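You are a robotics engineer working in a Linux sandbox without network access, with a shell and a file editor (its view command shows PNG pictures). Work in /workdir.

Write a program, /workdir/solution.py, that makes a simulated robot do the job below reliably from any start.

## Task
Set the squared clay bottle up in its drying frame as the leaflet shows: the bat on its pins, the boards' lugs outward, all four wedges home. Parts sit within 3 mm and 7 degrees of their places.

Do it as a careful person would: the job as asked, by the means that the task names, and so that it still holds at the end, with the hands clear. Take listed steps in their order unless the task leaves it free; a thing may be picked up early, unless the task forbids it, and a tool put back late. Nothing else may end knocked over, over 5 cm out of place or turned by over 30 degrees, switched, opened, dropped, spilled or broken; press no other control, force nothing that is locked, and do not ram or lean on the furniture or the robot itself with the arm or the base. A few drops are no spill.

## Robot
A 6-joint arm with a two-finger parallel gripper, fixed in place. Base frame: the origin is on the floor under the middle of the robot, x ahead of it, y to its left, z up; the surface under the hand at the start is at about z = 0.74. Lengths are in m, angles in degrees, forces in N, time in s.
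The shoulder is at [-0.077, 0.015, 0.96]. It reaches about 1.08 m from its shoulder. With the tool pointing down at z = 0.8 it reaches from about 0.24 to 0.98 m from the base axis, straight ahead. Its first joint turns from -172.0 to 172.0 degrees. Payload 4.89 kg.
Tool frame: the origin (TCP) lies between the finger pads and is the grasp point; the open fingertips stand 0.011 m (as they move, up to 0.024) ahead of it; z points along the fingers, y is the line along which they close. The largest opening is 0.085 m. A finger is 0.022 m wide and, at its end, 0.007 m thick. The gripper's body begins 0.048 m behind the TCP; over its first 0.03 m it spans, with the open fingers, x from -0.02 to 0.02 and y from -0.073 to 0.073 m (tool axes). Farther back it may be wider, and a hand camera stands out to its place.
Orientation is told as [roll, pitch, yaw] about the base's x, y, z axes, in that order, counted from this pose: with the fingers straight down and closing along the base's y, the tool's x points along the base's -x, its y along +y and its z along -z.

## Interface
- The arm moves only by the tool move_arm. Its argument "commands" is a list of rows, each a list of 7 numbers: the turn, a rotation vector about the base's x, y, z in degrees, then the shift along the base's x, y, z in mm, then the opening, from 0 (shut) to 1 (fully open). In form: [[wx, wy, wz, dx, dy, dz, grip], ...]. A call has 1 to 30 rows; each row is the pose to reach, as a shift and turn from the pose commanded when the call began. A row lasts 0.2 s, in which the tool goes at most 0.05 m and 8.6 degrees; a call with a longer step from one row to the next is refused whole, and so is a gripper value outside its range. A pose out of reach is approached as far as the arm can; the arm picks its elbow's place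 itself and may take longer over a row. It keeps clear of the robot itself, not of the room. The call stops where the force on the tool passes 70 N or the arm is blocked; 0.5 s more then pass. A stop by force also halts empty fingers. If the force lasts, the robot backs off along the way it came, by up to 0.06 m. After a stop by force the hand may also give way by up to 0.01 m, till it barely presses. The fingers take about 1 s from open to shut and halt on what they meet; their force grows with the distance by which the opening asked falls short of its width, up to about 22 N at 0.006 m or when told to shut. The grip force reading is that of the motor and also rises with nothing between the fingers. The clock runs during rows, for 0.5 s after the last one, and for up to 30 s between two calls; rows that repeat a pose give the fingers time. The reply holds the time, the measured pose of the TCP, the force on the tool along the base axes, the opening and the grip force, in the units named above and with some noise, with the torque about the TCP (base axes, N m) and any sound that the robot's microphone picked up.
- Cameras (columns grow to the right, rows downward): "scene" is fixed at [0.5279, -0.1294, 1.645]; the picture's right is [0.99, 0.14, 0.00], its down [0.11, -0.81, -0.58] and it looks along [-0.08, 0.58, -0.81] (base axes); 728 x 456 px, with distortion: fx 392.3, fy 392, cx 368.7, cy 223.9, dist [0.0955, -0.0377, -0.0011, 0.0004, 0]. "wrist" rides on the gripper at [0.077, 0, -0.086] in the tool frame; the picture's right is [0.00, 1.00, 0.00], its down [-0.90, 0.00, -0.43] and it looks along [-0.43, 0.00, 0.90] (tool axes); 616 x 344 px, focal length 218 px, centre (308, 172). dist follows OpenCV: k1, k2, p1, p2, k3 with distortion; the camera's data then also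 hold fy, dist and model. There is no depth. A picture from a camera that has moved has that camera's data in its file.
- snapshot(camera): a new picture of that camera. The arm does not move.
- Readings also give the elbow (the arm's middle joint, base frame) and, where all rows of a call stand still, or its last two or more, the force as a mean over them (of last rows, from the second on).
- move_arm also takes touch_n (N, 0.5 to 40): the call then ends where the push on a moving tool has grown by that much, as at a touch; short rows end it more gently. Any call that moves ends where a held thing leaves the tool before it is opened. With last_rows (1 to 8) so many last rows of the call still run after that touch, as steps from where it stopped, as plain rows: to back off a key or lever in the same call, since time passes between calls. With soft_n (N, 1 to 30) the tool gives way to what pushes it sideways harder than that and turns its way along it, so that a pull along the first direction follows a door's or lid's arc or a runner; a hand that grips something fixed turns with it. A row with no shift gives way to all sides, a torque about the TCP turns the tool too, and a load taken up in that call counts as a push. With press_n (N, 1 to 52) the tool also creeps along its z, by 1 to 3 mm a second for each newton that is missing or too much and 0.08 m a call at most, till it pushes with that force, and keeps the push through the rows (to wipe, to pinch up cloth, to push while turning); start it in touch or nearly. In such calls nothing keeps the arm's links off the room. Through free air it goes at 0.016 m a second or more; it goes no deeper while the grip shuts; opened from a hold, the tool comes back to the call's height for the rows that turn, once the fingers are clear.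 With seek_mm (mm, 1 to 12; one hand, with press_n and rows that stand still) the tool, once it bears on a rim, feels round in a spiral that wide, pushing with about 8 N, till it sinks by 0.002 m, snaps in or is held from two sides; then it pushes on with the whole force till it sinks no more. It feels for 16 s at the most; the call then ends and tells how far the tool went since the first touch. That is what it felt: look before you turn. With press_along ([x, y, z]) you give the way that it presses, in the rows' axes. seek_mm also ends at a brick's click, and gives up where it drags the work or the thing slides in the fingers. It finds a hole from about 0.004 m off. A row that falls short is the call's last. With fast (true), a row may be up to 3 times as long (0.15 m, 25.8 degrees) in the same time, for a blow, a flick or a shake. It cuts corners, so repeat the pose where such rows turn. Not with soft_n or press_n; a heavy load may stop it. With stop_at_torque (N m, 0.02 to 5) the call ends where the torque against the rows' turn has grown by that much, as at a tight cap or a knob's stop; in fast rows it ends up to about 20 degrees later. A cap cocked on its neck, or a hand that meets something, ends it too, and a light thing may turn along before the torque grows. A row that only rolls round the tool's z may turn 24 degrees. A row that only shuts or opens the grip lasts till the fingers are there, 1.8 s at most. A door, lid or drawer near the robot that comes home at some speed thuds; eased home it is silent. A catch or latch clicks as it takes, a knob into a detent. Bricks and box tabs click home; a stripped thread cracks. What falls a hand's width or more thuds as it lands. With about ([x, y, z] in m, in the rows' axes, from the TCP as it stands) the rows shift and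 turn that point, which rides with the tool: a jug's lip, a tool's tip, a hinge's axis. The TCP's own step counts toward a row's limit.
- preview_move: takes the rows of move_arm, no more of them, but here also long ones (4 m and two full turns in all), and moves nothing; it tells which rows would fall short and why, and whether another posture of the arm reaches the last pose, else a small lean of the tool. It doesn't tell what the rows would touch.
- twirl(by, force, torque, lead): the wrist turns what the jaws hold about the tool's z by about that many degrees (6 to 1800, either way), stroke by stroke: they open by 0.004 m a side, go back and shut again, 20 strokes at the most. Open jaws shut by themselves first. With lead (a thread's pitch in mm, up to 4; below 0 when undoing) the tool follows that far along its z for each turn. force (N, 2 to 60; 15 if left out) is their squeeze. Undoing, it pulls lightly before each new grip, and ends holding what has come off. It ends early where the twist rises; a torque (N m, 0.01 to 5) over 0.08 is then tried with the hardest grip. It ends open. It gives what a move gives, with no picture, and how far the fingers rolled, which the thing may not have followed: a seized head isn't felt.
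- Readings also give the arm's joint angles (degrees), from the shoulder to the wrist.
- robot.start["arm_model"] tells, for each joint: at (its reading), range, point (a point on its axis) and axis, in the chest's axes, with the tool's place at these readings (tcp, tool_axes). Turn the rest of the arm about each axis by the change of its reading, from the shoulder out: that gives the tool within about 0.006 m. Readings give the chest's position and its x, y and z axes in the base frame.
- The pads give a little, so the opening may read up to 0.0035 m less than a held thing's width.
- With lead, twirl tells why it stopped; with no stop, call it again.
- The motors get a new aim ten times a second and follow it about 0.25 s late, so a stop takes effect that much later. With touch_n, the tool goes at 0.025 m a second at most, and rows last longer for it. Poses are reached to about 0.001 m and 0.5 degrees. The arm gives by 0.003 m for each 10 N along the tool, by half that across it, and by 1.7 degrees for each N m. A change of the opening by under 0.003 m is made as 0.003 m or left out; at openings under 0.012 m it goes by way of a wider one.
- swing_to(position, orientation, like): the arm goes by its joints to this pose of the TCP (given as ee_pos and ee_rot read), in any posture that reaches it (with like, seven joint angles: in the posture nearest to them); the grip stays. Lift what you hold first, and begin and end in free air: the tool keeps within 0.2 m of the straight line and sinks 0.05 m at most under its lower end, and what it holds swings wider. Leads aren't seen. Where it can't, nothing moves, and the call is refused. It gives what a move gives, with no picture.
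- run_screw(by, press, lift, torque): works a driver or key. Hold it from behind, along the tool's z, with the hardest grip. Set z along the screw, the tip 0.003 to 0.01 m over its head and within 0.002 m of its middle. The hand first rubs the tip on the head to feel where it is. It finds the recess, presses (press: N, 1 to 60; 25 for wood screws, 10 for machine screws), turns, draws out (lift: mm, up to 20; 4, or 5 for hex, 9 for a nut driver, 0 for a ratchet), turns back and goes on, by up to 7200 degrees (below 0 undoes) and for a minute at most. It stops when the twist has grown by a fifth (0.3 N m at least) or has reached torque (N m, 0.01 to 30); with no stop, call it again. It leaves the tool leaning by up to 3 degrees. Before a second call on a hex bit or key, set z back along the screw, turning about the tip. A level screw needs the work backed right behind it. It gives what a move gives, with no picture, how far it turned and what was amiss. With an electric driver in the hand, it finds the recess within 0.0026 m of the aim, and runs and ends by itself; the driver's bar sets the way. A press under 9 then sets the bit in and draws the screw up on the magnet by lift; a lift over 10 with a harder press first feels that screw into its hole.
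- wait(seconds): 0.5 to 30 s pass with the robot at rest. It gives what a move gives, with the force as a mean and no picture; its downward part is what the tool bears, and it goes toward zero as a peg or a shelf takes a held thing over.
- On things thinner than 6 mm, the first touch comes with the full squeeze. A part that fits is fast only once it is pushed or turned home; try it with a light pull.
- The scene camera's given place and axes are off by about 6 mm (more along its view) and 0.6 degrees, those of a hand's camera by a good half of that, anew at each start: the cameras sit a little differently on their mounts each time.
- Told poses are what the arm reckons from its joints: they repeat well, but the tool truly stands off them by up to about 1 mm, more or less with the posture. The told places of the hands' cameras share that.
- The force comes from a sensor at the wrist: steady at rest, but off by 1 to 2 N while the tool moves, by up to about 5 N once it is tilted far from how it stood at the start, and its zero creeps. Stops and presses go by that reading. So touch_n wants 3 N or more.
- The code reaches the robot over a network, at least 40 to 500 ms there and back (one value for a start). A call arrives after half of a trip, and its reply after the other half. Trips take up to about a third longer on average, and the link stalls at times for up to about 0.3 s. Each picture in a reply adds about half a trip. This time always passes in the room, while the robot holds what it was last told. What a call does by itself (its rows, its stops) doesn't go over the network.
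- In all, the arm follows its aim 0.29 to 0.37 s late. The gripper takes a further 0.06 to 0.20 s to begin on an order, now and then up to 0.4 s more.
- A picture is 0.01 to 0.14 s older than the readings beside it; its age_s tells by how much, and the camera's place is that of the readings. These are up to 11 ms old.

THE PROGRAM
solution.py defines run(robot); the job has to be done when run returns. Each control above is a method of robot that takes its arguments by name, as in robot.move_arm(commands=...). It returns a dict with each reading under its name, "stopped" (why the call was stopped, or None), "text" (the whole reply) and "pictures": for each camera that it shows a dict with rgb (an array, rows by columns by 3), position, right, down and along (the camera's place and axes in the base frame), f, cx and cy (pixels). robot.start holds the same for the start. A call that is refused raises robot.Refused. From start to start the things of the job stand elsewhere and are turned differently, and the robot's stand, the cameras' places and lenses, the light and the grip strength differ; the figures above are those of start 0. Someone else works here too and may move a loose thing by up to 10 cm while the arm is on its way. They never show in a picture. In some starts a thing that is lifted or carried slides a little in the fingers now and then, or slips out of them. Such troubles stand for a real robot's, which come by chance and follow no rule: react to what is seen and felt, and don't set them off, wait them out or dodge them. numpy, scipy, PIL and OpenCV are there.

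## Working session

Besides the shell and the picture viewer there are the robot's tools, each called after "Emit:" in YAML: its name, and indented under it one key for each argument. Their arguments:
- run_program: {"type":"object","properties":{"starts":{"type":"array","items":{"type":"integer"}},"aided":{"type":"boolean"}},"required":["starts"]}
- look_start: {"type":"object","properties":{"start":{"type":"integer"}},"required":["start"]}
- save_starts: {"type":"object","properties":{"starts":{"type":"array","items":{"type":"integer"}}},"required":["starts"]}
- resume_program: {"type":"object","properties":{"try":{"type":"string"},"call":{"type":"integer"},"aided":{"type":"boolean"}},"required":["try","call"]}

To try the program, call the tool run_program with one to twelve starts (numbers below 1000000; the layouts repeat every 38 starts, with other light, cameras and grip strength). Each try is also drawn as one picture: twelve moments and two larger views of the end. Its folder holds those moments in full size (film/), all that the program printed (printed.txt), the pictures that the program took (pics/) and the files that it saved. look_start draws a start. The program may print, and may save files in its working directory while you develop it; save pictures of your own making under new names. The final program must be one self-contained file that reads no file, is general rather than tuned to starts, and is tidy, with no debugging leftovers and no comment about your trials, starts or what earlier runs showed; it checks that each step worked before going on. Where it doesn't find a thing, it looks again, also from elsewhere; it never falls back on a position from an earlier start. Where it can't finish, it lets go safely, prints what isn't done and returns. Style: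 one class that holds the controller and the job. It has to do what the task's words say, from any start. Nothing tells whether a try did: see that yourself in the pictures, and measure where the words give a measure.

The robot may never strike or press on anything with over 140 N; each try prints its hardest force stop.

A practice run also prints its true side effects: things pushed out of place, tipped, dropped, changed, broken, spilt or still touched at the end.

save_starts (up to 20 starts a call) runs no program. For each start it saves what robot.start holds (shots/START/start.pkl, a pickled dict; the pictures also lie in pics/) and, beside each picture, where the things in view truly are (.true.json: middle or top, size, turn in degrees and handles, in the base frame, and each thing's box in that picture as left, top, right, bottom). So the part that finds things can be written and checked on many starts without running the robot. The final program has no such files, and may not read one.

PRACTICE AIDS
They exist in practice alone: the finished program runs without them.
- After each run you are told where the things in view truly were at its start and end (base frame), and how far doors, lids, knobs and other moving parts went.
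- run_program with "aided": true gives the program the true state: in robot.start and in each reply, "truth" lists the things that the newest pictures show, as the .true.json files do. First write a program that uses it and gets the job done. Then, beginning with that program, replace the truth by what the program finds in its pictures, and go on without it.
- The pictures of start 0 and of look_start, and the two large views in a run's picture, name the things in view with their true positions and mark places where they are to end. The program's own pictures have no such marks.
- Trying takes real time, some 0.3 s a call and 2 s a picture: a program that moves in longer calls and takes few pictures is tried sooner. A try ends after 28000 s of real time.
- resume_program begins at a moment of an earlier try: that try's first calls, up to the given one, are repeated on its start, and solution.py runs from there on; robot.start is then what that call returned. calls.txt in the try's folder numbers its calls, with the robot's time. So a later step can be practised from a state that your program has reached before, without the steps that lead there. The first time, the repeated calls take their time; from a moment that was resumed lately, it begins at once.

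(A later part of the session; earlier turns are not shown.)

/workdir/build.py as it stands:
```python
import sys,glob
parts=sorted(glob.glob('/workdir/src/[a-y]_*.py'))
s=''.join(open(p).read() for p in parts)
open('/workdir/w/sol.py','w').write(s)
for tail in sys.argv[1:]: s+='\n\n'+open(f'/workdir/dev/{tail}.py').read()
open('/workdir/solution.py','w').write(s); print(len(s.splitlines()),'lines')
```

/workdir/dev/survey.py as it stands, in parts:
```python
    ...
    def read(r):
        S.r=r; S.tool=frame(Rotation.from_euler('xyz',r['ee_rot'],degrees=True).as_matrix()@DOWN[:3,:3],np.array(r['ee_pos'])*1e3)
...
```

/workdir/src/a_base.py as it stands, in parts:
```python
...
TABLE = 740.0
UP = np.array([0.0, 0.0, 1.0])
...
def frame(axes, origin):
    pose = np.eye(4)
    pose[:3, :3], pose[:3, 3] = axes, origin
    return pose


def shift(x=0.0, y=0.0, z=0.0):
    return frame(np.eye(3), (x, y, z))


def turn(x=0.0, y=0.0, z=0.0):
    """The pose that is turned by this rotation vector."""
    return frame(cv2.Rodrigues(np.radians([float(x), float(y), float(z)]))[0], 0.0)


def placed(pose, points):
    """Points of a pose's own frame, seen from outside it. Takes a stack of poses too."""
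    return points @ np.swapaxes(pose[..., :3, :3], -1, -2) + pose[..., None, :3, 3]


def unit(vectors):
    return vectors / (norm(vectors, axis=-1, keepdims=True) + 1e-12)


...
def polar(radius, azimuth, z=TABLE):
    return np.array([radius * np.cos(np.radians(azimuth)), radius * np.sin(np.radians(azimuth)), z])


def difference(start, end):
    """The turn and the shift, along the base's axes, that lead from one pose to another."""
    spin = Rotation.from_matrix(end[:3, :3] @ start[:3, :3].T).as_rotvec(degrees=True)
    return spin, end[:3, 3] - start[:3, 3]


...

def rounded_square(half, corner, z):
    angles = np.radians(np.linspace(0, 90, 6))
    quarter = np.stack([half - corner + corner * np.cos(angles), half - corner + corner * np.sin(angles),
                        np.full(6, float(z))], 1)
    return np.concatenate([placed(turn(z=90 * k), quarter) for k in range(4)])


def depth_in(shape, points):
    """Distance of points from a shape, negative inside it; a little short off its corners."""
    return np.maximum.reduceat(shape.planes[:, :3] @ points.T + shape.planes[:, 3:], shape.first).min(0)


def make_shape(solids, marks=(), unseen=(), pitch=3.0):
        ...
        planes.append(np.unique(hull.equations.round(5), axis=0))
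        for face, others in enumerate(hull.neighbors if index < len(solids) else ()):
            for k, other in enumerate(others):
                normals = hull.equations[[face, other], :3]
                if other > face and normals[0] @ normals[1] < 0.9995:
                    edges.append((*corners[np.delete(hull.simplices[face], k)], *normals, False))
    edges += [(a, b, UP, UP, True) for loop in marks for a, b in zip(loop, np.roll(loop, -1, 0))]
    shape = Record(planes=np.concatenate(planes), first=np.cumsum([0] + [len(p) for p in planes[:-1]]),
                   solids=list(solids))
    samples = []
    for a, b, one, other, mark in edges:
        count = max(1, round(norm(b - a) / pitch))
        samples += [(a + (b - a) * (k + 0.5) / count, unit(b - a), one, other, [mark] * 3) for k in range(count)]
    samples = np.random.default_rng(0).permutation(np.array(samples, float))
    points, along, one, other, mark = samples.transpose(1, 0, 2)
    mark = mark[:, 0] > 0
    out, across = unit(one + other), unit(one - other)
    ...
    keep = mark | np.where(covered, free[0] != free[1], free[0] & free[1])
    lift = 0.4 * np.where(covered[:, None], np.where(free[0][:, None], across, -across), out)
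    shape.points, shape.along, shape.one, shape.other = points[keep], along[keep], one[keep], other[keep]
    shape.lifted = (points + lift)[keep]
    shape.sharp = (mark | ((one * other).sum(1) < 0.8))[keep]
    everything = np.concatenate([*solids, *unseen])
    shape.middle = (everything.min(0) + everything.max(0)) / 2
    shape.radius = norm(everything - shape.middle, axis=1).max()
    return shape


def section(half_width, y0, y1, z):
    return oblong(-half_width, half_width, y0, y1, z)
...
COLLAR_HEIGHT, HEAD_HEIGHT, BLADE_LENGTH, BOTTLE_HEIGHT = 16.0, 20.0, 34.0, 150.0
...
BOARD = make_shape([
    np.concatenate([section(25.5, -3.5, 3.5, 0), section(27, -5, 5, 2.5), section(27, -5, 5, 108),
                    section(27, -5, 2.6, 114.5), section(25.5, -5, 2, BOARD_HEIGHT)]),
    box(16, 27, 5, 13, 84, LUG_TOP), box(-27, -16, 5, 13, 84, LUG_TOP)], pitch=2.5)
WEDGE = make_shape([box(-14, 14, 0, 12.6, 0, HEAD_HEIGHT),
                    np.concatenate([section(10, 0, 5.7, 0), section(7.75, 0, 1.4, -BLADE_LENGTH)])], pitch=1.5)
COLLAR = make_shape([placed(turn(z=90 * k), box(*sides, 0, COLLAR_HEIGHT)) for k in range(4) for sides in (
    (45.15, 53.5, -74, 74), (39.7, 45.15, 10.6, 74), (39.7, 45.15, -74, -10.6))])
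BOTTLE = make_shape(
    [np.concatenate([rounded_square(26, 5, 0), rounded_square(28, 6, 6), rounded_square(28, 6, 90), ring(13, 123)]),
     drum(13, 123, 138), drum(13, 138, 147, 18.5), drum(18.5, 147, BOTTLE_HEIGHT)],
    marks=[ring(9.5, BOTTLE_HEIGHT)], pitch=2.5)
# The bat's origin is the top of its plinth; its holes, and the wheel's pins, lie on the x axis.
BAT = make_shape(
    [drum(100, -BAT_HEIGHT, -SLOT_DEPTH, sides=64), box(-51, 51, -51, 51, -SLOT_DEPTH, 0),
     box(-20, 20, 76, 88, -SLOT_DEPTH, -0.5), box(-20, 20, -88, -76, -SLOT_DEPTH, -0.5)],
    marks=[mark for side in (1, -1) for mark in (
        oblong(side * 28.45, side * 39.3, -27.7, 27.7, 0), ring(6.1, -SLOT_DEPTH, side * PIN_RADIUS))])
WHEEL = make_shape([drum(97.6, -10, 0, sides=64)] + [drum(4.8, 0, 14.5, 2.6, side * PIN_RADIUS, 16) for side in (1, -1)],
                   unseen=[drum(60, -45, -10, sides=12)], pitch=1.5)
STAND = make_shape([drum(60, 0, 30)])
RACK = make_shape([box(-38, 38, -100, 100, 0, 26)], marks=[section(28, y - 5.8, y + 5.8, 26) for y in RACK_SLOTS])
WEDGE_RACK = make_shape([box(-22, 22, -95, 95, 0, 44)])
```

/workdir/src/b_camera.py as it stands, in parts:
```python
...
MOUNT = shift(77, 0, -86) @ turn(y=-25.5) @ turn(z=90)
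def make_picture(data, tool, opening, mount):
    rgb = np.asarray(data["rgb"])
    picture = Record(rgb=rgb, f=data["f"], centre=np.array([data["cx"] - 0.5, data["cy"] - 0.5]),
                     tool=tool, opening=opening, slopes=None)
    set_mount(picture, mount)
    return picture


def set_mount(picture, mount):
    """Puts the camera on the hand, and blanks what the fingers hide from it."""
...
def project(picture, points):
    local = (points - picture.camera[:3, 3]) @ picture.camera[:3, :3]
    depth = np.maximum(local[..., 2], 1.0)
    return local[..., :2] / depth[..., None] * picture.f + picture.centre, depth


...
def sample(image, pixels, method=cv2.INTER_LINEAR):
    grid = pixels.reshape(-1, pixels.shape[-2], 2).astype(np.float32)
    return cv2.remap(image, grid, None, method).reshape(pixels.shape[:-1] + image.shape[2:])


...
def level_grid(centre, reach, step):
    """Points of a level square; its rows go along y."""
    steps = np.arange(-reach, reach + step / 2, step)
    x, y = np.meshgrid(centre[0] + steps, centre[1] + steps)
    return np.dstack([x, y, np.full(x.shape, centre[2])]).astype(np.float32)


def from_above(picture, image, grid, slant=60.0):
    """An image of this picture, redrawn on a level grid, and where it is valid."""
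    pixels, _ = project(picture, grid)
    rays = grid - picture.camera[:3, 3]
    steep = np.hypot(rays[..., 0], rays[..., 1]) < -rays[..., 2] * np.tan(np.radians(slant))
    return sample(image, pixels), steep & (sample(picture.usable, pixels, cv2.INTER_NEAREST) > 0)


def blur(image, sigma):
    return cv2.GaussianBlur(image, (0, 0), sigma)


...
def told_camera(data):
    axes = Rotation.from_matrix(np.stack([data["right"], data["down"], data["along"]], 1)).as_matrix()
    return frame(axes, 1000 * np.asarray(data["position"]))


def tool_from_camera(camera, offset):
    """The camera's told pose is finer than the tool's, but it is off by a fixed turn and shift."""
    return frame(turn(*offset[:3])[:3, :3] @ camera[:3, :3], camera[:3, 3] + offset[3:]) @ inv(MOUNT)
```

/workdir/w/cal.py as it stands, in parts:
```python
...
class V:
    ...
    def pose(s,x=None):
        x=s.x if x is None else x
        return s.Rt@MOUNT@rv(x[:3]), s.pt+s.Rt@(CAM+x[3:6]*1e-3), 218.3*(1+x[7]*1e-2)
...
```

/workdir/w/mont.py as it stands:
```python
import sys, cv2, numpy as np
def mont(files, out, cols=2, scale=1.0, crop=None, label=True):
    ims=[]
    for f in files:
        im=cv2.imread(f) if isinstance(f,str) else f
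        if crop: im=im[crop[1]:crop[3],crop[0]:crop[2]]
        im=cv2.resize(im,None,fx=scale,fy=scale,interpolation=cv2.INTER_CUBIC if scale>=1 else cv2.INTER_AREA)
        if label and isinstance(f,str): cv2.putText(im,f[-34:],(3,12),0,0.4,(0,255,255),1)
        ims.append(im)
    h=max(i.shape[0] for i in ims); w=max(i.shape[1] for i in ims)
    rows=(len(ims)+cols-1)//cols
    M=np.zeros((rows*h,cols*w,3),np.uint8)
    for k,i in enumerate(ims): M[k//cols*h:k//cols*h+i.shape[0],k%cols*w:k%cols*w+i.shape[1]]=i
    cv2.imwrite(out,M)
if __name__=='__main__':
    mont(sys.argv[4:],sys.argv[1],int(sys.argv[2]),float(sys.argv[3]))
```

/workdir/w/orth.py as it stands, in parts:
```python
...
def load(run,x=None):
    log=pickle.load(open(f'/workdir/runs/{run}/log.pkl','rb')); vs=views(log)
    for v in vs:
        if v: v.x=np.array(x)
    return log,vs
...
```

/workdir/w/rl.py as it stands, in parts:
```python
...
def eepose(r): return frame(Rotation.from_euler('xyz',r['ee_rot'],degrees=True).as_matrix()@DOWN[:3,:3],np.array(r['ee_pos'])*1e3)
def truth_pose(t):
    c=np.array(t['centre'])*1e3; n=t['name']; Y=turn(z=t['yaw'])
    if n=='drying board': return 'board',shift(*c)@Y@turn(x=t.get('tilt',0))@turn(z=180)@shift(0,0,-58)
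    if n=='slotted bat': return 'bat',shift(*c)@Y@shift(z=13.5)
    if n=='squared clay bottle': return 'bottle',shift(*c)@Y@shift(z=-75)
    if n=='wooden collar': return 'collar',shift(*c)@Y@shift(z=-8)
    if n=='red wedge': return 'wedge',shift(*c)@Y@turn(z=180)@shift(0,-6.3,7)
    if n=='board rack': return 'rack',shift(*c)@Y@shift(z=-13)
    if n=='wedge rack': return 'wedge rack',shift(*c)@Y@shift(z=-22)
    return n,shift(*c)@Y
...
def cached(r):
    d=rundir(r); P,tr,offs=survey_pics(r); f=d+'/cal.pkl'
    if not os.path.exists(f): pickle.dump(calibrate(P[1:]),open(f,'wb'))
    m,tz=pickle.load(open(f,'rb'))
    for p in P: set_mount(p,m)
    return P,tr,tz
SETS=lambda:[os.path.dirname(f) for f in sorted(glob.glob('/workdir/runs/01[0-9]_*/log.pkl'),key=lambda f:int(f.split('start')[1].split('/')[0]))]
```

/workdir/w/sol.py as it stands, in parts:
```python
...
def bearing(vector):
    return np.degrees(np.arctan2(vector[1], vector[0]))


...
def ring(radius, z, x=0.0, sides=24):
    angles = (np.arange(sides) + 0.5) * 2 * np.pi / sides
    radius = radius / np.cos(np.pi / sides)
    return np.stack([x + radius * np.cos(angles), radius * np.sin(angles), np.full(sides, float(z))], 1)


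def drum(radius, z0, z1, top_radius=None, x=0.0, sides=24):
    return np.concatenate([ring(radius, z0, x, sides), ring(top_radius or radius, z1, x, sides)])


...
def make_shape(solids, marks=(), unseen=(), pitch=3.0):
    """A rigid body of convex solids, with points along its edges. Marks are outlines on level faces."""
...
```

```bash
cd /workdir; cat > src/c_fit.py <<'E'


# ---------------------------------------------------------------- fitting shapes to pictures

def middle(thing):
    return placed(thing.pose, thing.shape.middle[None])[0]


def blocked(shape, points, eye):
    """Which points the shape hides from the eye, all in the shape's frame."""
    near = shape.planes[:, :3] @ points.T + shape.planes[:, 3:]
    far = shape.planes[:, :3] @ eye[:, None] + shape.planes[:, 3:]
    crossing = near / np.where(near == far, 1e-9, near - far)
    enter = np.maximum.reduceat(np.where(near > 0, np.where(far > 0, 2.0, crossing), 0.0), shape.first)
    leave = np.minimum.reduceat(np.where(far > 0, crossing, 1.0), shape.first)
    return (enter < leave).any(0)


def outline(thing, picture, others=(), spacing=1.6):
    """The points on a thing's edges that this picture should show, with their pixels and normals there."""
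    shape, eye = thing.shape, picture.camera[:3, 3]
    own_eye = placed(inv(thing.pose), eye[None])[0]
    sight = own_eye - shape.points
    one, other = (sight * shape.one).sum(1) > 0, (sight * shape.other).sum(1) > 0
    index = np.flatnonzero(np.where(shape.sharp, one | other, one != other))
    scale = picture.f / norm(own_eye - shape.middle)
    index = index[:int(len(index) * min(1.0, shape.pitch * scale / spacing))]
    points = placed(thing.pose, shape.points[index])
    pixels, depth = project(picture, points)
    along = project(picture, points + shape.along[index] @ thing.pose[:3, :3].T)[0] - pixels
    cell = np.clip(pixels.round().astype(int), 0, np.array(picture.usable.shape[::-1]) - 1)
    keep = (picture.usable[cell[:, 1], cell[:, 0]] > 0) & (norm(along, axis=1) * depth > 0.3 * picture.f)
    keep &= points[:, 2] > TABLE - 6
    if keep.any():
        keep[keep] = ~blocked(shape, shape.lifted[index[keep]], own_eye)
    ray = unit(middle(thing) - eye)
    for rival in others:
        if rival is not thing and keep.any() and \
                norm(np.cross(middle(rival) - eye, ray)) < rival.shape.radius + shape.radius:
            back = inv(rival.pose)
            starts = points[keep] + unit(eye - points[keep])
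            keep[keep] = ~blocked(rival.shape, placed(back, starts), placed(back, eye[None])[0])
    return Record(picture=picture, index=index[keep], pixels=pixels[keep],
                  normals=unit(along[keep])[:, ::-1] * [1, -1])


def slopes(picture):
    """Colour gradients, and the steepness from which on one counts as an edge."""
    if picture.slopes is None:
        rgb = blur(picture.rgb.astype(np.float32), 0.7)
        dx, dy = (cv2.Sobel(rgb, -1, k, 1 - k, scale=1 / 8) for k in (1, 0))
        light = blur(rgb.mean(2), 4.0) + 25
        grain = np.median((np.sqrt((dx ** 2 + dy ** 2).sum(2)) / light)[picture.usable > 0])
        picture.slopes = Record(dx=dx, dy=dy, edge=light * (0.012 + 1.8 * grain))
    return picture.slopes


def snap_to_edges(seen, reach):
    """For each outline point: how far along its normal the likeliest edge lies, and how much like an edge that is."""
    steep = slopes(seen.picture)
    steps = np.arange(-reach - 0.5, reach + 0.6, 0.5)
    normal = seen.normals[:, None, :].astype(np.float32)
    spots = seen.pixels[:, None] + steps[:, None] * normal
    dx, dy = sample(steep.dx, spots), sample(steep.dy, spots)
    across = norm(dx * normal[..., :1] + dy * normal[..., 1:], axis=2)
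    askew = norm(dx * normal[..., 1:] - dy * normal[..., :1], axis=2)
    strength = np.maximum(across - askew, 0) / sample(steep.edge, seen.pixels[None])[0, :, None]
    before, peak, after = across[:, :-2], across[:, 1:-1], across[:, 2:]
    merit = (strength ** 2 / (1 + strength ** 2))[:, 1:-1] * ((peak > before) & (peak >= after))
    best = (np.arange(len(merit)), (merit * np.exp(-0.5 * (steps[1:-1] / reach) ** 2)).argmax(1))
    nudge = 0.25 * (before[best] - after[best]) / np.minimum(before[best] - 2 * peak[best] + after[best], -1e-6)
    return steps[1:-1][best[1]] + np.clip(nudge, -0.25, 0.25), merit[best]


def outlines(thing, pictures, others, spacing=1.6):
    return [seen for seen in (outline(thing, picture, others, spacing) for picture in pictures) if len(seen.index) > 3]


def agreement(thing, pictures, others=()):
    """The share of the expected edge points that are there, and their number."""
    merits = [merit * np.exp(-0.5 * (offset / 0.7) ** 2)
              for offset, merit in (snap_to_edges(seen, 1.5) for seen in outlines(thing, pictures, others))]
    merits = np.concatenate(merits) if merits else np.zeros(0)
    return merits.sum() / (len(merits) + 5), len(merits)


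def nudged(pose, pivot, state):
    """A pose, turned and shifted by six numbers along the pivot's axes."""
    return pivot @ shift(*state[3:]) @ turn(*state[:3]) @ inv(pivot) @ pose


def fit(thing, pictures, others, spread, pivot=None, reaches=(5, 3, 2, 1.5)):
    """Moves a thing onto its edges. spread tells how far it may turn and shift along the pivot's axes."""
    pivot = shift(*middle(thing)) if pivot is None else pivot
    start, state = thing.pose, np.zeros(6)
    prior = np.diag(np.asarray(spread, float) ** -2.0)
    for reach in reaches:
        rows, offsets, merits = [], [], []
        for seen in outlines(thing, pictures, others):
            offset, merit = snap_to_edges(seen, reach)
            picture, points = seen.picture, placed(thing.pose, thing.shape.points[seen.index])
            slant = (seen.normals * (seen.pixels - picture.centre)).sum(1, keepdims=True)
            pull = np.hstack([picture.f * seen.normals, -slant]) / project(picture, points)[1][:, None]
            pull = pull @ picture.camera[:3, :3].T @ pivot[:3, :3]
            lever = placed(inv(pivot), points) - state[3:]
            rows.append(np.hstack([np.radians(np.cross(lever, pull)), pull]))
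            offsets.append(offset)
            merits.append(merit)
        if not rows:
            break
        rows, offsets, merits = np.concatenate(rows), np.concatenate(offsets), np.concatenate(merits)
        step = np.zeros(6)
        for scale in (reach, reach / 2, reach / 3, reach / 4):
            weights = merits / (1 + ((offsets - rows @ step) / scale) ** 2)
            step = np.linalg.solve(rows.T @ (rows * weights[:, None]) + prior,
                                   rows.T @ (offsets * weights) - prior @ state)
        state += step
        thing.pose = nudged(start, pivot, state)
    return agreement(thing, pictures, others)[0]
E
sed -i 's/                   solids=list(solids))/                   solids=list(solids), pitch=pitch)/' src/a_base.py
python build.py log survey
cat >> w/rl.py <<'E'
SH={'board':BOARD,'bat':BAT,'bottle':BOTTLE,'collar':COLLAR,'wedge':WEDGE,'rack':RACK,'wedge rack':WEDGE_RACK}
def nameof(t): return [k for k,v in {**SH,'wheel':WHEEL,'stand':STAND}.items() if v is t.shape][0]
def overlay(p,things,sc=1,focus=None,size=300,gain=1.2):
    im=np.clip(p.rgb[...,::-1]*gain,0,255).astype(np.uint8); lo=np.zeros(2,int)
    if focus is not None:
        uv=project(p,placed(focus.pose,focus.shape.points))[0]; c=np.clip((uv.min(0)+uv.max(0))/2,0,[615,343]); r=min(170,max(np.ptp(uv,axis=0))/2+8)
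        lo=np.maximum(c-r,0).astype(int); im=im[lo[1]:int(c[1]+r),lo[0]:int(c[0]+r)]; sc=size/(2*r)
    im=cv2.resize(im,None,fx=sc,fy=sc,interpolation=cv2.INTER_CUBIC)
    for t in things:
        s=outline(t,p,things,1.6 if sc>1.5 else 3)
        if len(s.index)<1: continue
        o,m=snap_to_edges(s,1.5); m=m*np.exp(-.5*(o/.7)**2)
        for u,k in zip((s.pixels-lo+.5)*sc-.5,m): cv2.circle(im,tuple((u*16).astype(int)),8,(0,255,0) if k>.4 else (255,0,255),-1,cv2.LINE_AA,4)
    return im
E
python - <<'E'
import sys; sys.path.insert(0,'/workdir/w')
from rl import *
E={}
for d in SETS():
    P,tr,tz=cached(d); P=P[1:]; th=[Record(shape=SH[n],pose=T) for n,T in tr if n in SH]; t=time.time(); o=[]
    for x in th:
        T=x.pose; n=nameof(x); m0=middle(x)
        s=fit(x,P,th,[10,10,10,10,10,10] if n=='board' else [.3,.3,10,10,10,2])
        e=np.r_[difference(T,x.pose)[0],middle(x)-m0]
        if n=='board': n+='U' if T[2,2]>.9 else ''
        E.setdefault(n,[]).append(np.r_[e,s]); o.append('%s %.2f'%(n[:7],s))
    print(d[-7:],round(time.time()-t,1),*sorted(o))
for n,e in E.items(): e=np.array(e); print(n,np.median(e,0),1.48*np.median(abs(e-np.median(e,0)),0),abs(e).max(0))
E
```

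```text
570 lines
_start0 0.7 bat 0.69 board 0.63 board 0.72 board 0.73 board 0.75 bottle 0.43 collar 0.67 rack 0.79 wedge 0.53 wedge 0.57 wedge 0.57 wedge 0.59 wedge r 0.42
_start2 0.7 bat 0.72 board 0.68 board 0.76 board 0.76 board 0.81 bottle 0.41 collar 0.66 rack 0.73 wedge 0.56 wedge 0.57 wedge 0.60 wedge 0.61 wedge r 0.43
_start4 0.7 bat 0.70 board 0.63 board 0.77 board 0.78 boardU 0.49 bottle 0.36 collar 0.64 rack 0.78 wedge 0.53 wedge 0.55 wedge 0.57 wedge 0.60 wedge r 0.46
_start5 0.8 bat 0.60 board 0.62 board 0.66 board 0.68 board 0.71 bottle 0.33 collar 0.52 rack 0.65 wedge 0.44 wedge 0.47 wedge 0.49 wedge 0.50 wedge r 0.29
_start9 0.7 bat 0.68 board 0.70 board 0.72 board 0.73 board 0.77 bottle 0.37 collar 0.63 rack 0.80 wedge 0.59 wedge 0.60 wedge 0.67 wedge 0.69 wedge r 0.40
start10 0.7 bat 0.62 board 0.57 board 0.69 board 0.71 boardU 0.24 bottle 0.33 collar 0.52 rack 0.64 wedge 0.42 wedge 0.42 wedge 0.45 wedge 0.45 wedge r 0.46
start11 0.7 bat 0.68 board 0.60 board 0.65 board 0.68 board 0.68 bottle 0.38 collar 0.63 rack 0.76 wedge 0.52 wedge 0.53 wedge 0.54 wedge 0.56 wedge r 0.34
start12 0.6 bat 0.68 board 0.68 board 0.68 board 0.68 board 0.75 bottle 0.33 collar 0.61 rack 0.72 wedge 0.53 wedge 0.55 wedge 0.56 wedge 0.56 wedge r 0.44
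start14 0.8 bat 0.69 board 0.62 board 0.69 board 0.73 board 0.77 bottle 0.37 collar 0.65 rack 0.79 wedge 0.56 wedge 0.56 wedge 0.57 wedge 0.59 wedge r 0.58
start15 0.7 bat 0.66 board 0.58 board 0.71 board 0.71 board 0.73 bottle 0.31 collar 0.57 rack 0.73 wedge 0.49 wedge 0.49 wedge 0.50 wedge 0.51 wedge r 0.40
start18 0.7 bat 0.58 board 0.64 board 0.71 board 0.72 boardU 0.45 bottle 0.35 collar 0.50 rack 0.66 wedge 0.46 wedge 0.47 wedge 0.49 wedge 0.53 wedge r 0.27
start19 0.8 bat 0.66 board 0.67 board 0.71 board 0.72 boardU 0.29 bottle 0.32 collar 0.55 rack 0.71 wedge 0.47 wedge 0.50 wedge 0.51 wedge 0.53 wedge r 0.55
start20 0.7 bat 0.63 board 0.64 board 0.71 board 0.73 board 0.74 bottle 0.32 collar 0.55 rack 0.70 wedge 0.45 wedge 0.46 wedge 0.47 wedge 0.50 wedge r 0.50
bat [-0.13  0.    0.04 -0.17 -0.    0.11  0.68] [0.03 0.04 0.27 0.87 0.51 0.4  0.03] [0.18 0.26 0.51 1.21 1.11 1.37 0.72]
bottle [ 0.03 -0.23  1.    0.18 -0.13 -1.25  0.35] [0.2  0.25 1.65 0.79 0.66 0.44 0.04] [0.59 0.56 3.57 1.37 2.44 1.82 0.43]
collar [-0.01  0.07  0.09  0.24  0.13 -0.54  0.61] [0.06 0.05 0.42 0.47 0.92 0.75 0.08] [0.13 0.16 0.57 1.57 1.15 1.28 0.67]
board [-0.18 -0.23 -0.12 -0.2  -0.09  4.04  0.71] [0.9  0.75 0.45 0.64 0.73 0.74 0.04] [24.41 19.8   1.87  2.76  2.72  5.69  0.81]
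wedge [ 0.01 -0.01 -0.39 -0.09 -0.07  0.09  0.53] [0.02 0.02 0.82 0.84 0.56 0.33 0.06] [0.07 0.05 2.79 1.85 1.44 1.29 0.69]
wedge rack [ 0.23  0.11  0.08 -0.   -0.18 -0.54  0.43] [0.11 0.12 0.43 0.71 0.36 0.84 0.05] [0.38 0.36 0.49 0.95 0.83 1.45 0.58]
rack [-0.05 -0.07 -0.    0.05 -0.02 -0.52  0.73] [0.06 0.09 0.05 0.59 0.83 0.47 0.08] [0.2  0.28 0.14 0.81 1.3  1.13 0.8 ]
boardU [ 0.59 -0.02 -0.05 -0.33  1.6  -3.17  0.37] [0.78 0.48 0.25 4.2  1.73 6.03 0.14] [1.69 2.46 0.62 3.59 3.62 9.04 0.49]
```

```bash
cd /workdir; sed -i 's/@turn(z=180)@shift(0,0,-58)/@turn(z=180)@shift(0,-4,-58)/' w/rl.py; cat >> w/rl.py <<'E'
def old22(run):
    X=[0.0083,0.0371,-0.0588,-1.1533,0.4767,5.3777]; m=shift(*X[3:])@MOUNT@turn(*X[:3])
    log=[e for e in pickle.load(open(f'/workdir/runs/{run}/log.pkl','rb')) if e['cam']=='wrist']; P=[]
    for e in log:
        p=make_picture(e['pic'],eepose(e['read']),e['read']['grip_width']*1e3,MOUNT); p.told=told_camera(e['pic']); p.name=e['name']; P.append(p)
    off=np.mean([np.concatenate(difference(p.told,p.tool@MOUNT)) for p in P],0)
    for p in P: p.tool=tool_from_camera(p.told,off); set_mount(p,m)
    return P
E
python - <<'E'
import sys; sys.path.insert(0,'/workdir/w')
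from rl import *
P=[p for p in old22('005_start22') if p.name=='bottle']
b=Record(shape=BOTTLE,pose=shift(460,237,740)@turn(z=-112)); print(fit(b,P,[],[.1,.1,5,5,5,.5]),b.pose[:3,3],bearing(b.pose[:,0]))
ims=[overlay(p,[b],focus=b,size=420,gain=1.7) for p in P]
for r in ('011_start10','011_start2'):
    P,tr,tz=cached(r); th=[Record(shape=SH[n],pose=T) for n,T in tr if n in SH]; b=[t for t in th if t.shape is BOTTLE][0]; fit(b,P[1:],th,[.1,.1,5,5,5,.5])
    P.sort(key=lambda p:-len(outline(b,p,th).index)); ims+=[overlay(p,[b],focus=b,size=420,gain=1.5) for p in P[:4:2]]
mont(ims,'/workdir/w/m3.png',4,1)
E
```

```text
0.3744276010901271 [460.32 237.23 739.29] -113.41260031770265
```

View /workdir/w/m3.png

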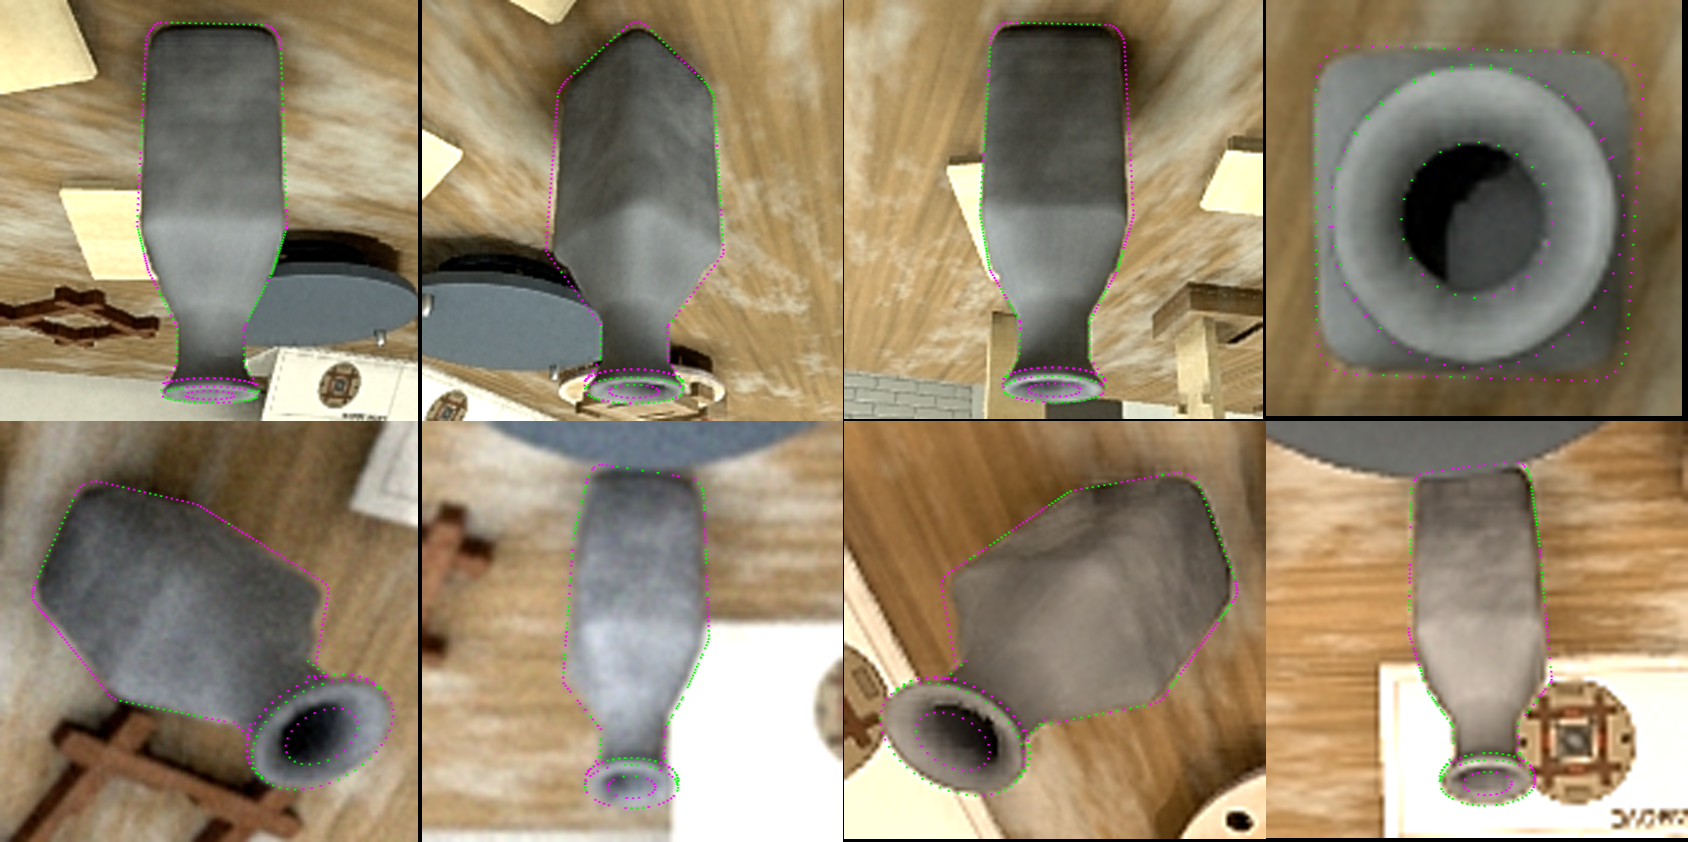

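```bash
cd /workdir; cat > w/fitbottle.py <<'E'
import sys; sys.path.insert(0,'/workdir/w')
from rl import *
def sq(h,e,z):
    a=(np.arange(32)+.5)*2*np.pi/32; c,s=np.cos(a),np.sin(a); r=h/(abs(c)**e+abs(s)**e)**(1/e); return np.c_[r*c,r*s,np.full(32,z)]
def build(p):
    return make_shape([np.concatenate([sq(p['h0'],p['e'],0),sq(p['h'],p['e'],p['z0']),sq(p['h'],p['e'],p['z1']),sq(p['h2'],p['e2'],p['z2']),ring(p['rn'],p['zn'])]),
        drum(p['rn'],p['zn'],p['zf']),np.concatenate([ring(p['rn'],p['zf']),ring(p['rl']-.7,p['zl']-1.7),ring(p['rl'],p['zl']),ring(p['rl']-.7,p['zl']+1.7),ring(p['rl']-2.4,p['zl']+2.4)])],pitch=2.5)
p=dict(h0=26,h=28,e=6,z0=5,z1=88,h2=23,e2=2.5,z2=106,rn=13,zn=123,zf=138,rl=18.3,zl=147.5)
D=[([q for q in old22('005_start22') if q.name=='bottle'],[],shift(460,237,740)@turn(z=-112))]
for r in (2,9,4,14,11):
    P,tr,tz=cached(f'011_start{r}'); th=[Record(shape=SH[n],pose=T) for n,T in tr if n in SH]; b=[t for t in th if t.shape is BOTTLE][0]
    D.append((P[1:],[t for t in th if t is not b],b.pose))
def score(p):
    S=build(p); return np.average([agreement(Record(shape=S,pose=T),P,o)[0] for P,o,T in D],weights=[3]+[1]*5)
for it,st in enumerate((2,1,1,.5)):
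    S=build(p)
    for i,(P,o,T) in enumerate(D):
        b=Record(shape=S,pose=T); fit(b,P,o,[.05,.05,5,5,5,.15]); D[i]=(P,o,b.pose)
    best=score(p)
    for k in p:
        for sg in (1,-1):
            while True:
                q={**p,k:p[k]+sg*st*(.3 if k in('h','rn','rl','e2','zl') else .5 if k in('e','h0','h2') else 1)}; s=score(q)
                if s>best+.001: p,best=q,s
                else: break
    print(round(best,3),{k:round(v,2) for k,v in p.items()},[round(bearing(T[:,0]),1) for _,_,T in D])
P,o,T=D[0]; b=Record(shape=build(p),pose=T)
mont([overlay(q,[b],focus=b,size=400,gain=1.7) for q in P],'/workdir/w/m3.png',4,1)
E
time python w/fitbottle.py
```

```text
0.573 {'h0': 26, 'h': 28, 'e': 6, 'z0': 5, 'z1': 88, 'h2': 21.0, 'e2': 2.5, 'z2': 106, 'rn': 13, 'zn': 121, 'zf': 140, 'rl': 18.3, 'zl': 147.5} [np.float64(-112.5), np.float64(137.6), np.float64(-154.6), np.float64(8.6), np.float64(63.0), np.float64(149.4)]
0.577 {'h0': 26, 'h': 28, 'e': 6, 'z0': 4, 'z1': 88, 'h2': 21.0, 'e2': 2.5, 'z2': 106, 'rn': 13, 'zn': 121, 'zf': 140, 'rl': 18.3, 'zl': 147.8} [np.float64(-112.4), np.float64(137.5), np.float64(-154.7), np.float64(8.7), np.float64(62.9), np.float64(149.3)]
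0.578 {'h0': 26, 'h': 28, 'e': 6, 'z0': 4, 'z1': 88, 'h2': 21.0, 'e2': 2.5, 'z2': 106, 'rn': 13, 'zn': 121, 'zf': 140, 'rl': 18.3, 'zl': 147.8} [np.float64(-112.4), np.float64(137.6), np.float64(-154.6), np.float64(8.7), np.float64(62.9), np.float64(149.3)]
0.582 {'h0': 26, 'h': 28, 'e': 6.25, 'z0': 4, 'z1': 88, 'h2': 21.0, 'e2': 2.5, 'z2': 106, 'rn': 13, 'zn': 121, 'zf': 140, 'rl': 18.15, 'zl': 147.95} [np.float64(-112.4), np.float64(137.6), np.float64(-154.6), np.float64(8.7), np.float64(62.9), np.float64(149.3)]
real	0m14.506s
user	0m26.149s
sys	0m0.252s
```

View /workdir/w/m3.png

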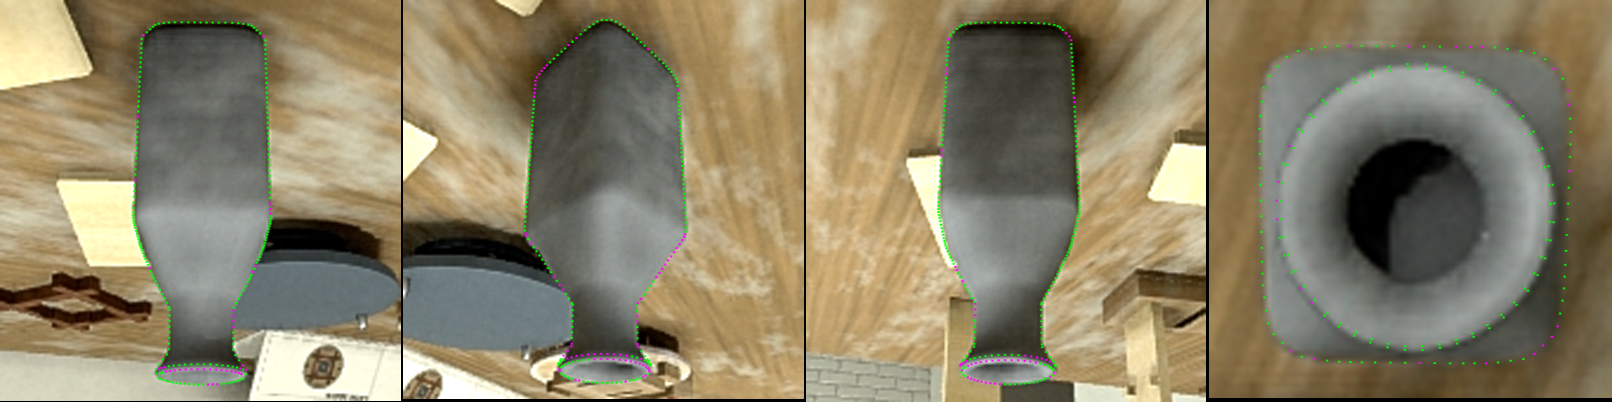

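```bash
cd /workdir; python - <<'E'
s=open('src/a_base.py').read()
a=s.index("def rounded_square"); b=s.index("def depth_in")
s=s[:a]+'''def squircle(half, power, z):
    points = ring(1.0, z, sides=32)
    points[:, :2] *= half / norm(points[:, :2], power, axis=1, keepdims=True)
    return points


'''+s[b:]
a=s.index("BOTTLE = make_shape("); b=s.index("# The bat's origin")
s=s[:a]+'''BOTTLE = make_shape([
    np.concatenate([squircle(26, 6, 0), squircle(28, 6, 4), squircle(28, 6, 88), squircle(21, 2.5, 106), ring(13, 121)]),
    drum(13, 121, 140),
    np.concatenate([ring(13, 140), ring(17.5, 146), ring(18.2, 147.7), ring(17.5, 149.3), ring(15.8, BOTTLE_HEIGHT)])],
    pitch=2.5)
'''+s[b:]
s=s.replace('''    return shape


def section''','''    between = (shape.points + np.roll(shape.points, 1, 0)) / 2
    shape.inner = between[np.argsort(depth_in(shape, between))[:40]]
    return shape


def section''')
open('src/a_base.py','w').write(s)
E
cat > src/d_find.py <<'E'


# ---------------------------------------------------------------- finding things

def tones(picture):
    """Brightness, redness and blueness of each pixel, as logarithms."""
    red, green, blue = np.log(blur(picture.rgb.astype(np.float32), 0.8) + 8).transpose(2, 0, 1)
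    return np.dstack([(red + green + blue) / 3, red - green, blue - red])


def tint(thing, pictures):
    """A thing's median tones, less those of the table around it."""
    found = []
    around = middle(thing) * [1, 1, 0] + np.concatenate([ring(r, TABLE) for r in (60, 100, 140, 180)])
    for picture in pictures:
        both = []
        for points in (placed(thing.pose, thing.shape.inner), around):
            pixels = project(picture, points)[0][None]
            usable = sample(picture.usable, pixels, cv2.INTER_NEAREST)[0] > 0
            both.append(sample(picture.tones, pixels)[0, usable])
        if min(map(len, both)) > 10:
            found.append(np.median(both[0], 0) - np.median(both[1], 0))
    return np.median(found, 0) if found else np.zeros(3)


def edge_directions(pictures, grid):
    """Where the pictures agree on edges at the grid's height: a complex number of twice the normal's angle."""
    total, count = 0.0, 0.7
    for picture in pictures:
        image, valid = from_above(picture, picture.tones * np.float32([1.0, 2.0, 1.0]), grid, 56)
        dx, dy = (cv2.Sobel(image, -1, k, 1 - k, scale=1 / 8) for k in (1, 0))
        doubled = (dx * dx - dy * dy).sum(2) + 2j * (dx * dy).sum(2)
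        valid = cv2.erode(valid.astype(np.uint8), np.ones((3, 3), np.uint8))
        total, count = total + valid * doubled / (np.abs(doubled) + 0.07 ** 2), count + valid
    field = (total / count).astype(np.complex64)
    field = np.dstack([field.real, field.imag])
    return blur(field, 0.7) - blur(field, 5.0)


def guesses(shape, rest, levels, period, fields, count):
    """Poses at which the shape's level edges, turned about the vertical, match the edge directions best."""
    step, size = fields.step, int(shape.radius / fields.step) + 3
    overhead = Record(camera=shift(z=5000) @ turn(x=180), f=4200.0, centre=np.array([200.0, 200.0]),
                      usable=np.ones((400, 400), np.uint8))
    seen = outline(Record(shape=shape, pose=rest), overhead)
    points, normals = placed(rest, shape.points[seen.index]), seen.normals * [1, -1]
    layers = [(fields.at(z), np.abs(points[:, 2] - z) < 7) for z in levels]
    yaws = np.linspace(0, period, max(1, int(np.radians(period) * shape.radius / 5)), endpoint=False)
    best, best_yaw = np.full(fields.grid.shape[:2], -1.0, np.float32), np.zeros(fields.grid.shape[:2])
    for yaw in yaws:
        score = 0.0
        for field, use in layers:
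            spin = np.exp(1j * np.radians(yaw))
            spots = (points[use, :2] @ [1, 1j]) * spin / step + size * (1 + 1j)
            kernel = np.zeros((2 * size + 1, 2 * size + 1), complex)
            np.add.at(kernel, (spots.imag.round().astype(int), spots.real.round().astype(int)),
                      (normals[use] @ [1, 1j] * spin) ** 2 / sum(use.sum() for _, use in layers))
            score += cv2.filter2D(field[..., 0], -1, kernel.real) + cv2.filter2D(field[..., 1], -1, kernel.imag)
        best_yaw[score > best] = yaw
        best = np.maximum(best, score)
    peaks = np.argwhere(best == cv2.dilate(best, np.ones((9, 9), np.uint8)))
    peaks = peaks[np.argsort(-best[tuple(peaks.T)])[:count]]
    return [(best[row, col], shift(*fields.grid[row, col, :2]) @ turn(z=best_yaw[row, col]) @ rest) for row, col in peaks]


def edge_fields(pictures, centre, reach, step=3.0):
    """Edge directions over a square of the table, worked out for each height when it is first asked for."""
    grid = level_grid([centre[0], centre[1], 0.0], reach, step)
    return Record(grid=grid, step=step, at=lru_cache(None)(lambda z: edge_directions(pictures, grid + np.float32(z * UP))))
E
sed -i 's/                     tool=tool, opening=opening, slopes=None)/                     tool=tool, opening=opening, slopes=None)\n    picture.tones = tones(picture)/' src/b_camera.py
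python build.py log survey
cat > w/t_guess.py <<'E'
import sys; sys.path.insert(0,'/workdir/w')
from rl import *
K={'wheel':(WHEEL,shift(z=785),[785],1,2),'bat':(BAT,shift(z=797),[797,779],180,3),'collar':(COLLAR,shift(z=740),[756],90,3),'rack':(RACK,shift(z=740),[766],180,3),
'bottle':(BOTTLE,shift(z=740),[888],1,8),'wedge':(WEDGE,shift(z=784)@shift(y=-6.3),[804],180,10),'wedge rack':(WEDGE_RACK,shift(z=740),[784],180,6),
'board':(BOARD,shift(z=748)@turn(x=-90)@shift(z=-58),[753],180,12),'boardU':(BOARD,shift(z=740),[856],180,10)}
TT={}
for d in SETS():
    P,tr,tz=cached(d); P=P[1:]; t=time.time()
    c=np.mean([p.camera[:3,3] for p in P],0); F=edge_fields(P,polar(700,bearing(c)),640); o=[]
    for k,(S,rest,lv,per,n) in K.items():
        G=guesses(S,rest,lv,per,F,n); T=[Record(shape=S,pose=T) for nm,T in tr if nm+('U' if nm=='board' and T[2,2]>.9 else '')==k]
        if k=='wheel': T=[Record(shape=S,pose=G[0][1])]
        hit=[]
        for x in T:
            dd=[norm((middle(Record(shape=S,pose=g))-middle(x))[:2]) for s,g in G]; i=int(np.argmin(dd)); hit.append(i if dd[i]<12 else -1)
            TT.setdefault(k,[]).append(tint(x,P))
        rest_=[G[i][0] for i in range(len(G)) if i not in hit]
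        if T: o.append('%s %s/%.0f'%(k[-6:],','.join('%d:%.0f'%(i,100*G[i][0]) if i>=0 else 'MISS' for i in sorted(hit)) if k!='wedge' else (max(hit) if min(hit)>=0 else 'MISS'),100*max(rest_)))
    print(d[-2:],round(time.time()-t),*o)
for k,v in TT.items(): print(k,np.min(v,0),np.median(v,0),np.max(v,0))
E
python w/t_guess.py
```

```text
642 lines
t0 10 wheel 0:49/29 bat 0:33/17 collar 0:33/13 rack 0:43/30 bottle 0:49/22 wedge 3/26 e rack 2:17/19 board 0:45,1:42,2:41,3:34/24
t2 10 wheel 0:48/28 bat 0:32/17 collar 0:33/14 rack 0:30/26 bottle 0:54/26 wedge 3/26 e rack 0:23/21 board 0:50,1:47,2:42,8:20/22
t4 10 wheel 0:47/27 bat 0:32/17 collar 0:34/14 rack 0:45/30 bottle 0:54/26 wedge 3/28 e rack 0:26/26 board 0:47,1:45,2:42/24 boardU 0:25/19
t5 10 wheel 0:46/25 bat 0:28/16 collar 0:32/13 rack 0:43/28 bottle 0:50/30 wedge 3/25 e rack 1:16/17 board 0:47,1:46,2:46,3:41/28
t9 10 wheel 0:48/25 bat 0:32/17 collar 0:32/12 rack 0:42/29 bottle 0:56/20 wedge MISS/32 e rack 0:25/19 board 0:46,1:44,2:43,3:40/27
10 10 wheel 0:48/27 bat 0:32/16 collar 0:30/12 rack 0:40/27 bottle 0:57/25 wedge 3/24 e rack 0:27/23 board 0:44,1:36,2:32/27 boardU 0:28/20
11 10 wheel 0:48/26 bat 0:32/17 collar 0:30/12 rack 0:38/27 bottle 0:52/31 wedge MISS/32 e rack 0:28/23 board 0:49,1:42,2:41,3:41/23
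12 11 wheel 0:47/29 bat 0:30/16 collar 0:32/13 rack 0:35/22 bottle 0:58/29 wedge 3/26 e rack 0:22/18 board 0:46,1:43,2:40,3:31/22
14 11 wheel 0:45/27 bat 0:34/16 collar 0:35/13 rack 0:44/30 bottle 0:55/23 wedge 3/25 e rack 0:34/28 board 0:47,1:45,2:40,3:37/28
15 11 wheel 0:45/28 bat 0:33/16 collar 0:28/12 rack 0:40/29 bottle 0:53/27 wedge MISS/30 e rack 0:30/26 board 0:48,1:44,2:41,3:35/27
18 11 wheel 0:48/22 bat 0:25/16 collar 0:30/11 rack 0:42/28 bottle 0:41/22 wedge 3/27 e rack MISS/20 board 0:49,1:47,2:45/22 boardU 0:23/19
19 11 wheel 0:48/29 bat 0:33/17 collar 0:28/12 rack 0:43/28 bottle 0:45/23 wedge 3/28 e rack 0:30/25 board 0:45,1:42,2:42/24 boardU MISS/29
20 11 wheel 0:48/31 bat 0:31/16 collar 0:29/12 rack 0:42/29 bottle 0:50/22 wedge 3/24 e rack 0:28/25 board 0:47,1:44,2:42,3:41/25
wheel [-0.05 -0.16  0.28] [-0.03 -0.14  0.32] [ 0.   -0.13  0.36]
bat [ 0.07 -0.01 -0.03] [ 0.13  0.01 -0.  ] [0.21 0.01 0.03]
collar [-0.58  0.17 -0.41] [-0.45  0.21 -0.37] [-0.36  0.24 -0.25]
rack [ 0.01 -0.01 -0.03] [ 0.06  0.01 -0.02] [0.08 0.01 0.02]
bottle [-0.46 -0.17  0.19] [-0.22 -0.12  0.29] [ 0.11 -0.07  0.45]
wedge [-0.82  0.5  -1.11] [-0.38  0.6  -0.68] [-0.18  0.86 -0.51]
wedge rack [-0.19  0.   -0.07] [-0.12  0.01 -0.01] [-0.04  0.03  0.04]
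board [ 0.36 -0.12 -0.03] [ 0.45 -0.05  0.08] [ 0.64 -0.    0.2 ]
boardU [-0.04 -0.06 -0.1 ] [ 0.15 -0.04  0.03] [0.26 0.02 0.09]
```

```bash
cd /workdir; cat > w/t2.py <<'E'
import sys; sys.path.insert(0,'/workdir/w')
from rl import *
ims=[]
for r,k,z in ((19,'boardU',856),(9,'wedge',804),(15,'wedge',804),(18,'boardU',856)):
    P,tr,tz=cached(f'011_start{r}'); P=P[1:]; th=[Record(shape=SH[n],pose=T) for n,T in tr if n in SH]
    X=[t for t in th if nameof(t)+('U' if nameof(t)=='board' and t.pose[2,2]>.9 else '')==k]; x=X[-1]
    F=edge_fields(P,middle(x),200); f=F.at(z); m=np.hypot(f[...,0],f[...,1]); ims.append(cv2.resize(cv2.cvtColor(np.clip(m*400,0,255).astype(np.uint8),cv2.COLOR_GRAY2BGR),(300,300)))
    print(fit(x,P,th,[.3,.3,5,5,5,1]))
    P.sort(key=lambda p:-len(outline(x,p,th).index)); ims+=[overlay(p,X,focus=x,size=300,gain=1.3) for p in P[:4]]
mont(ims,'/workdir/w/m3.png',5,1)
E
python w/t2.py
```

```text
0.4728892620239117
0.5823280441221435
0.5086175378249759
0.4510628319861844
```

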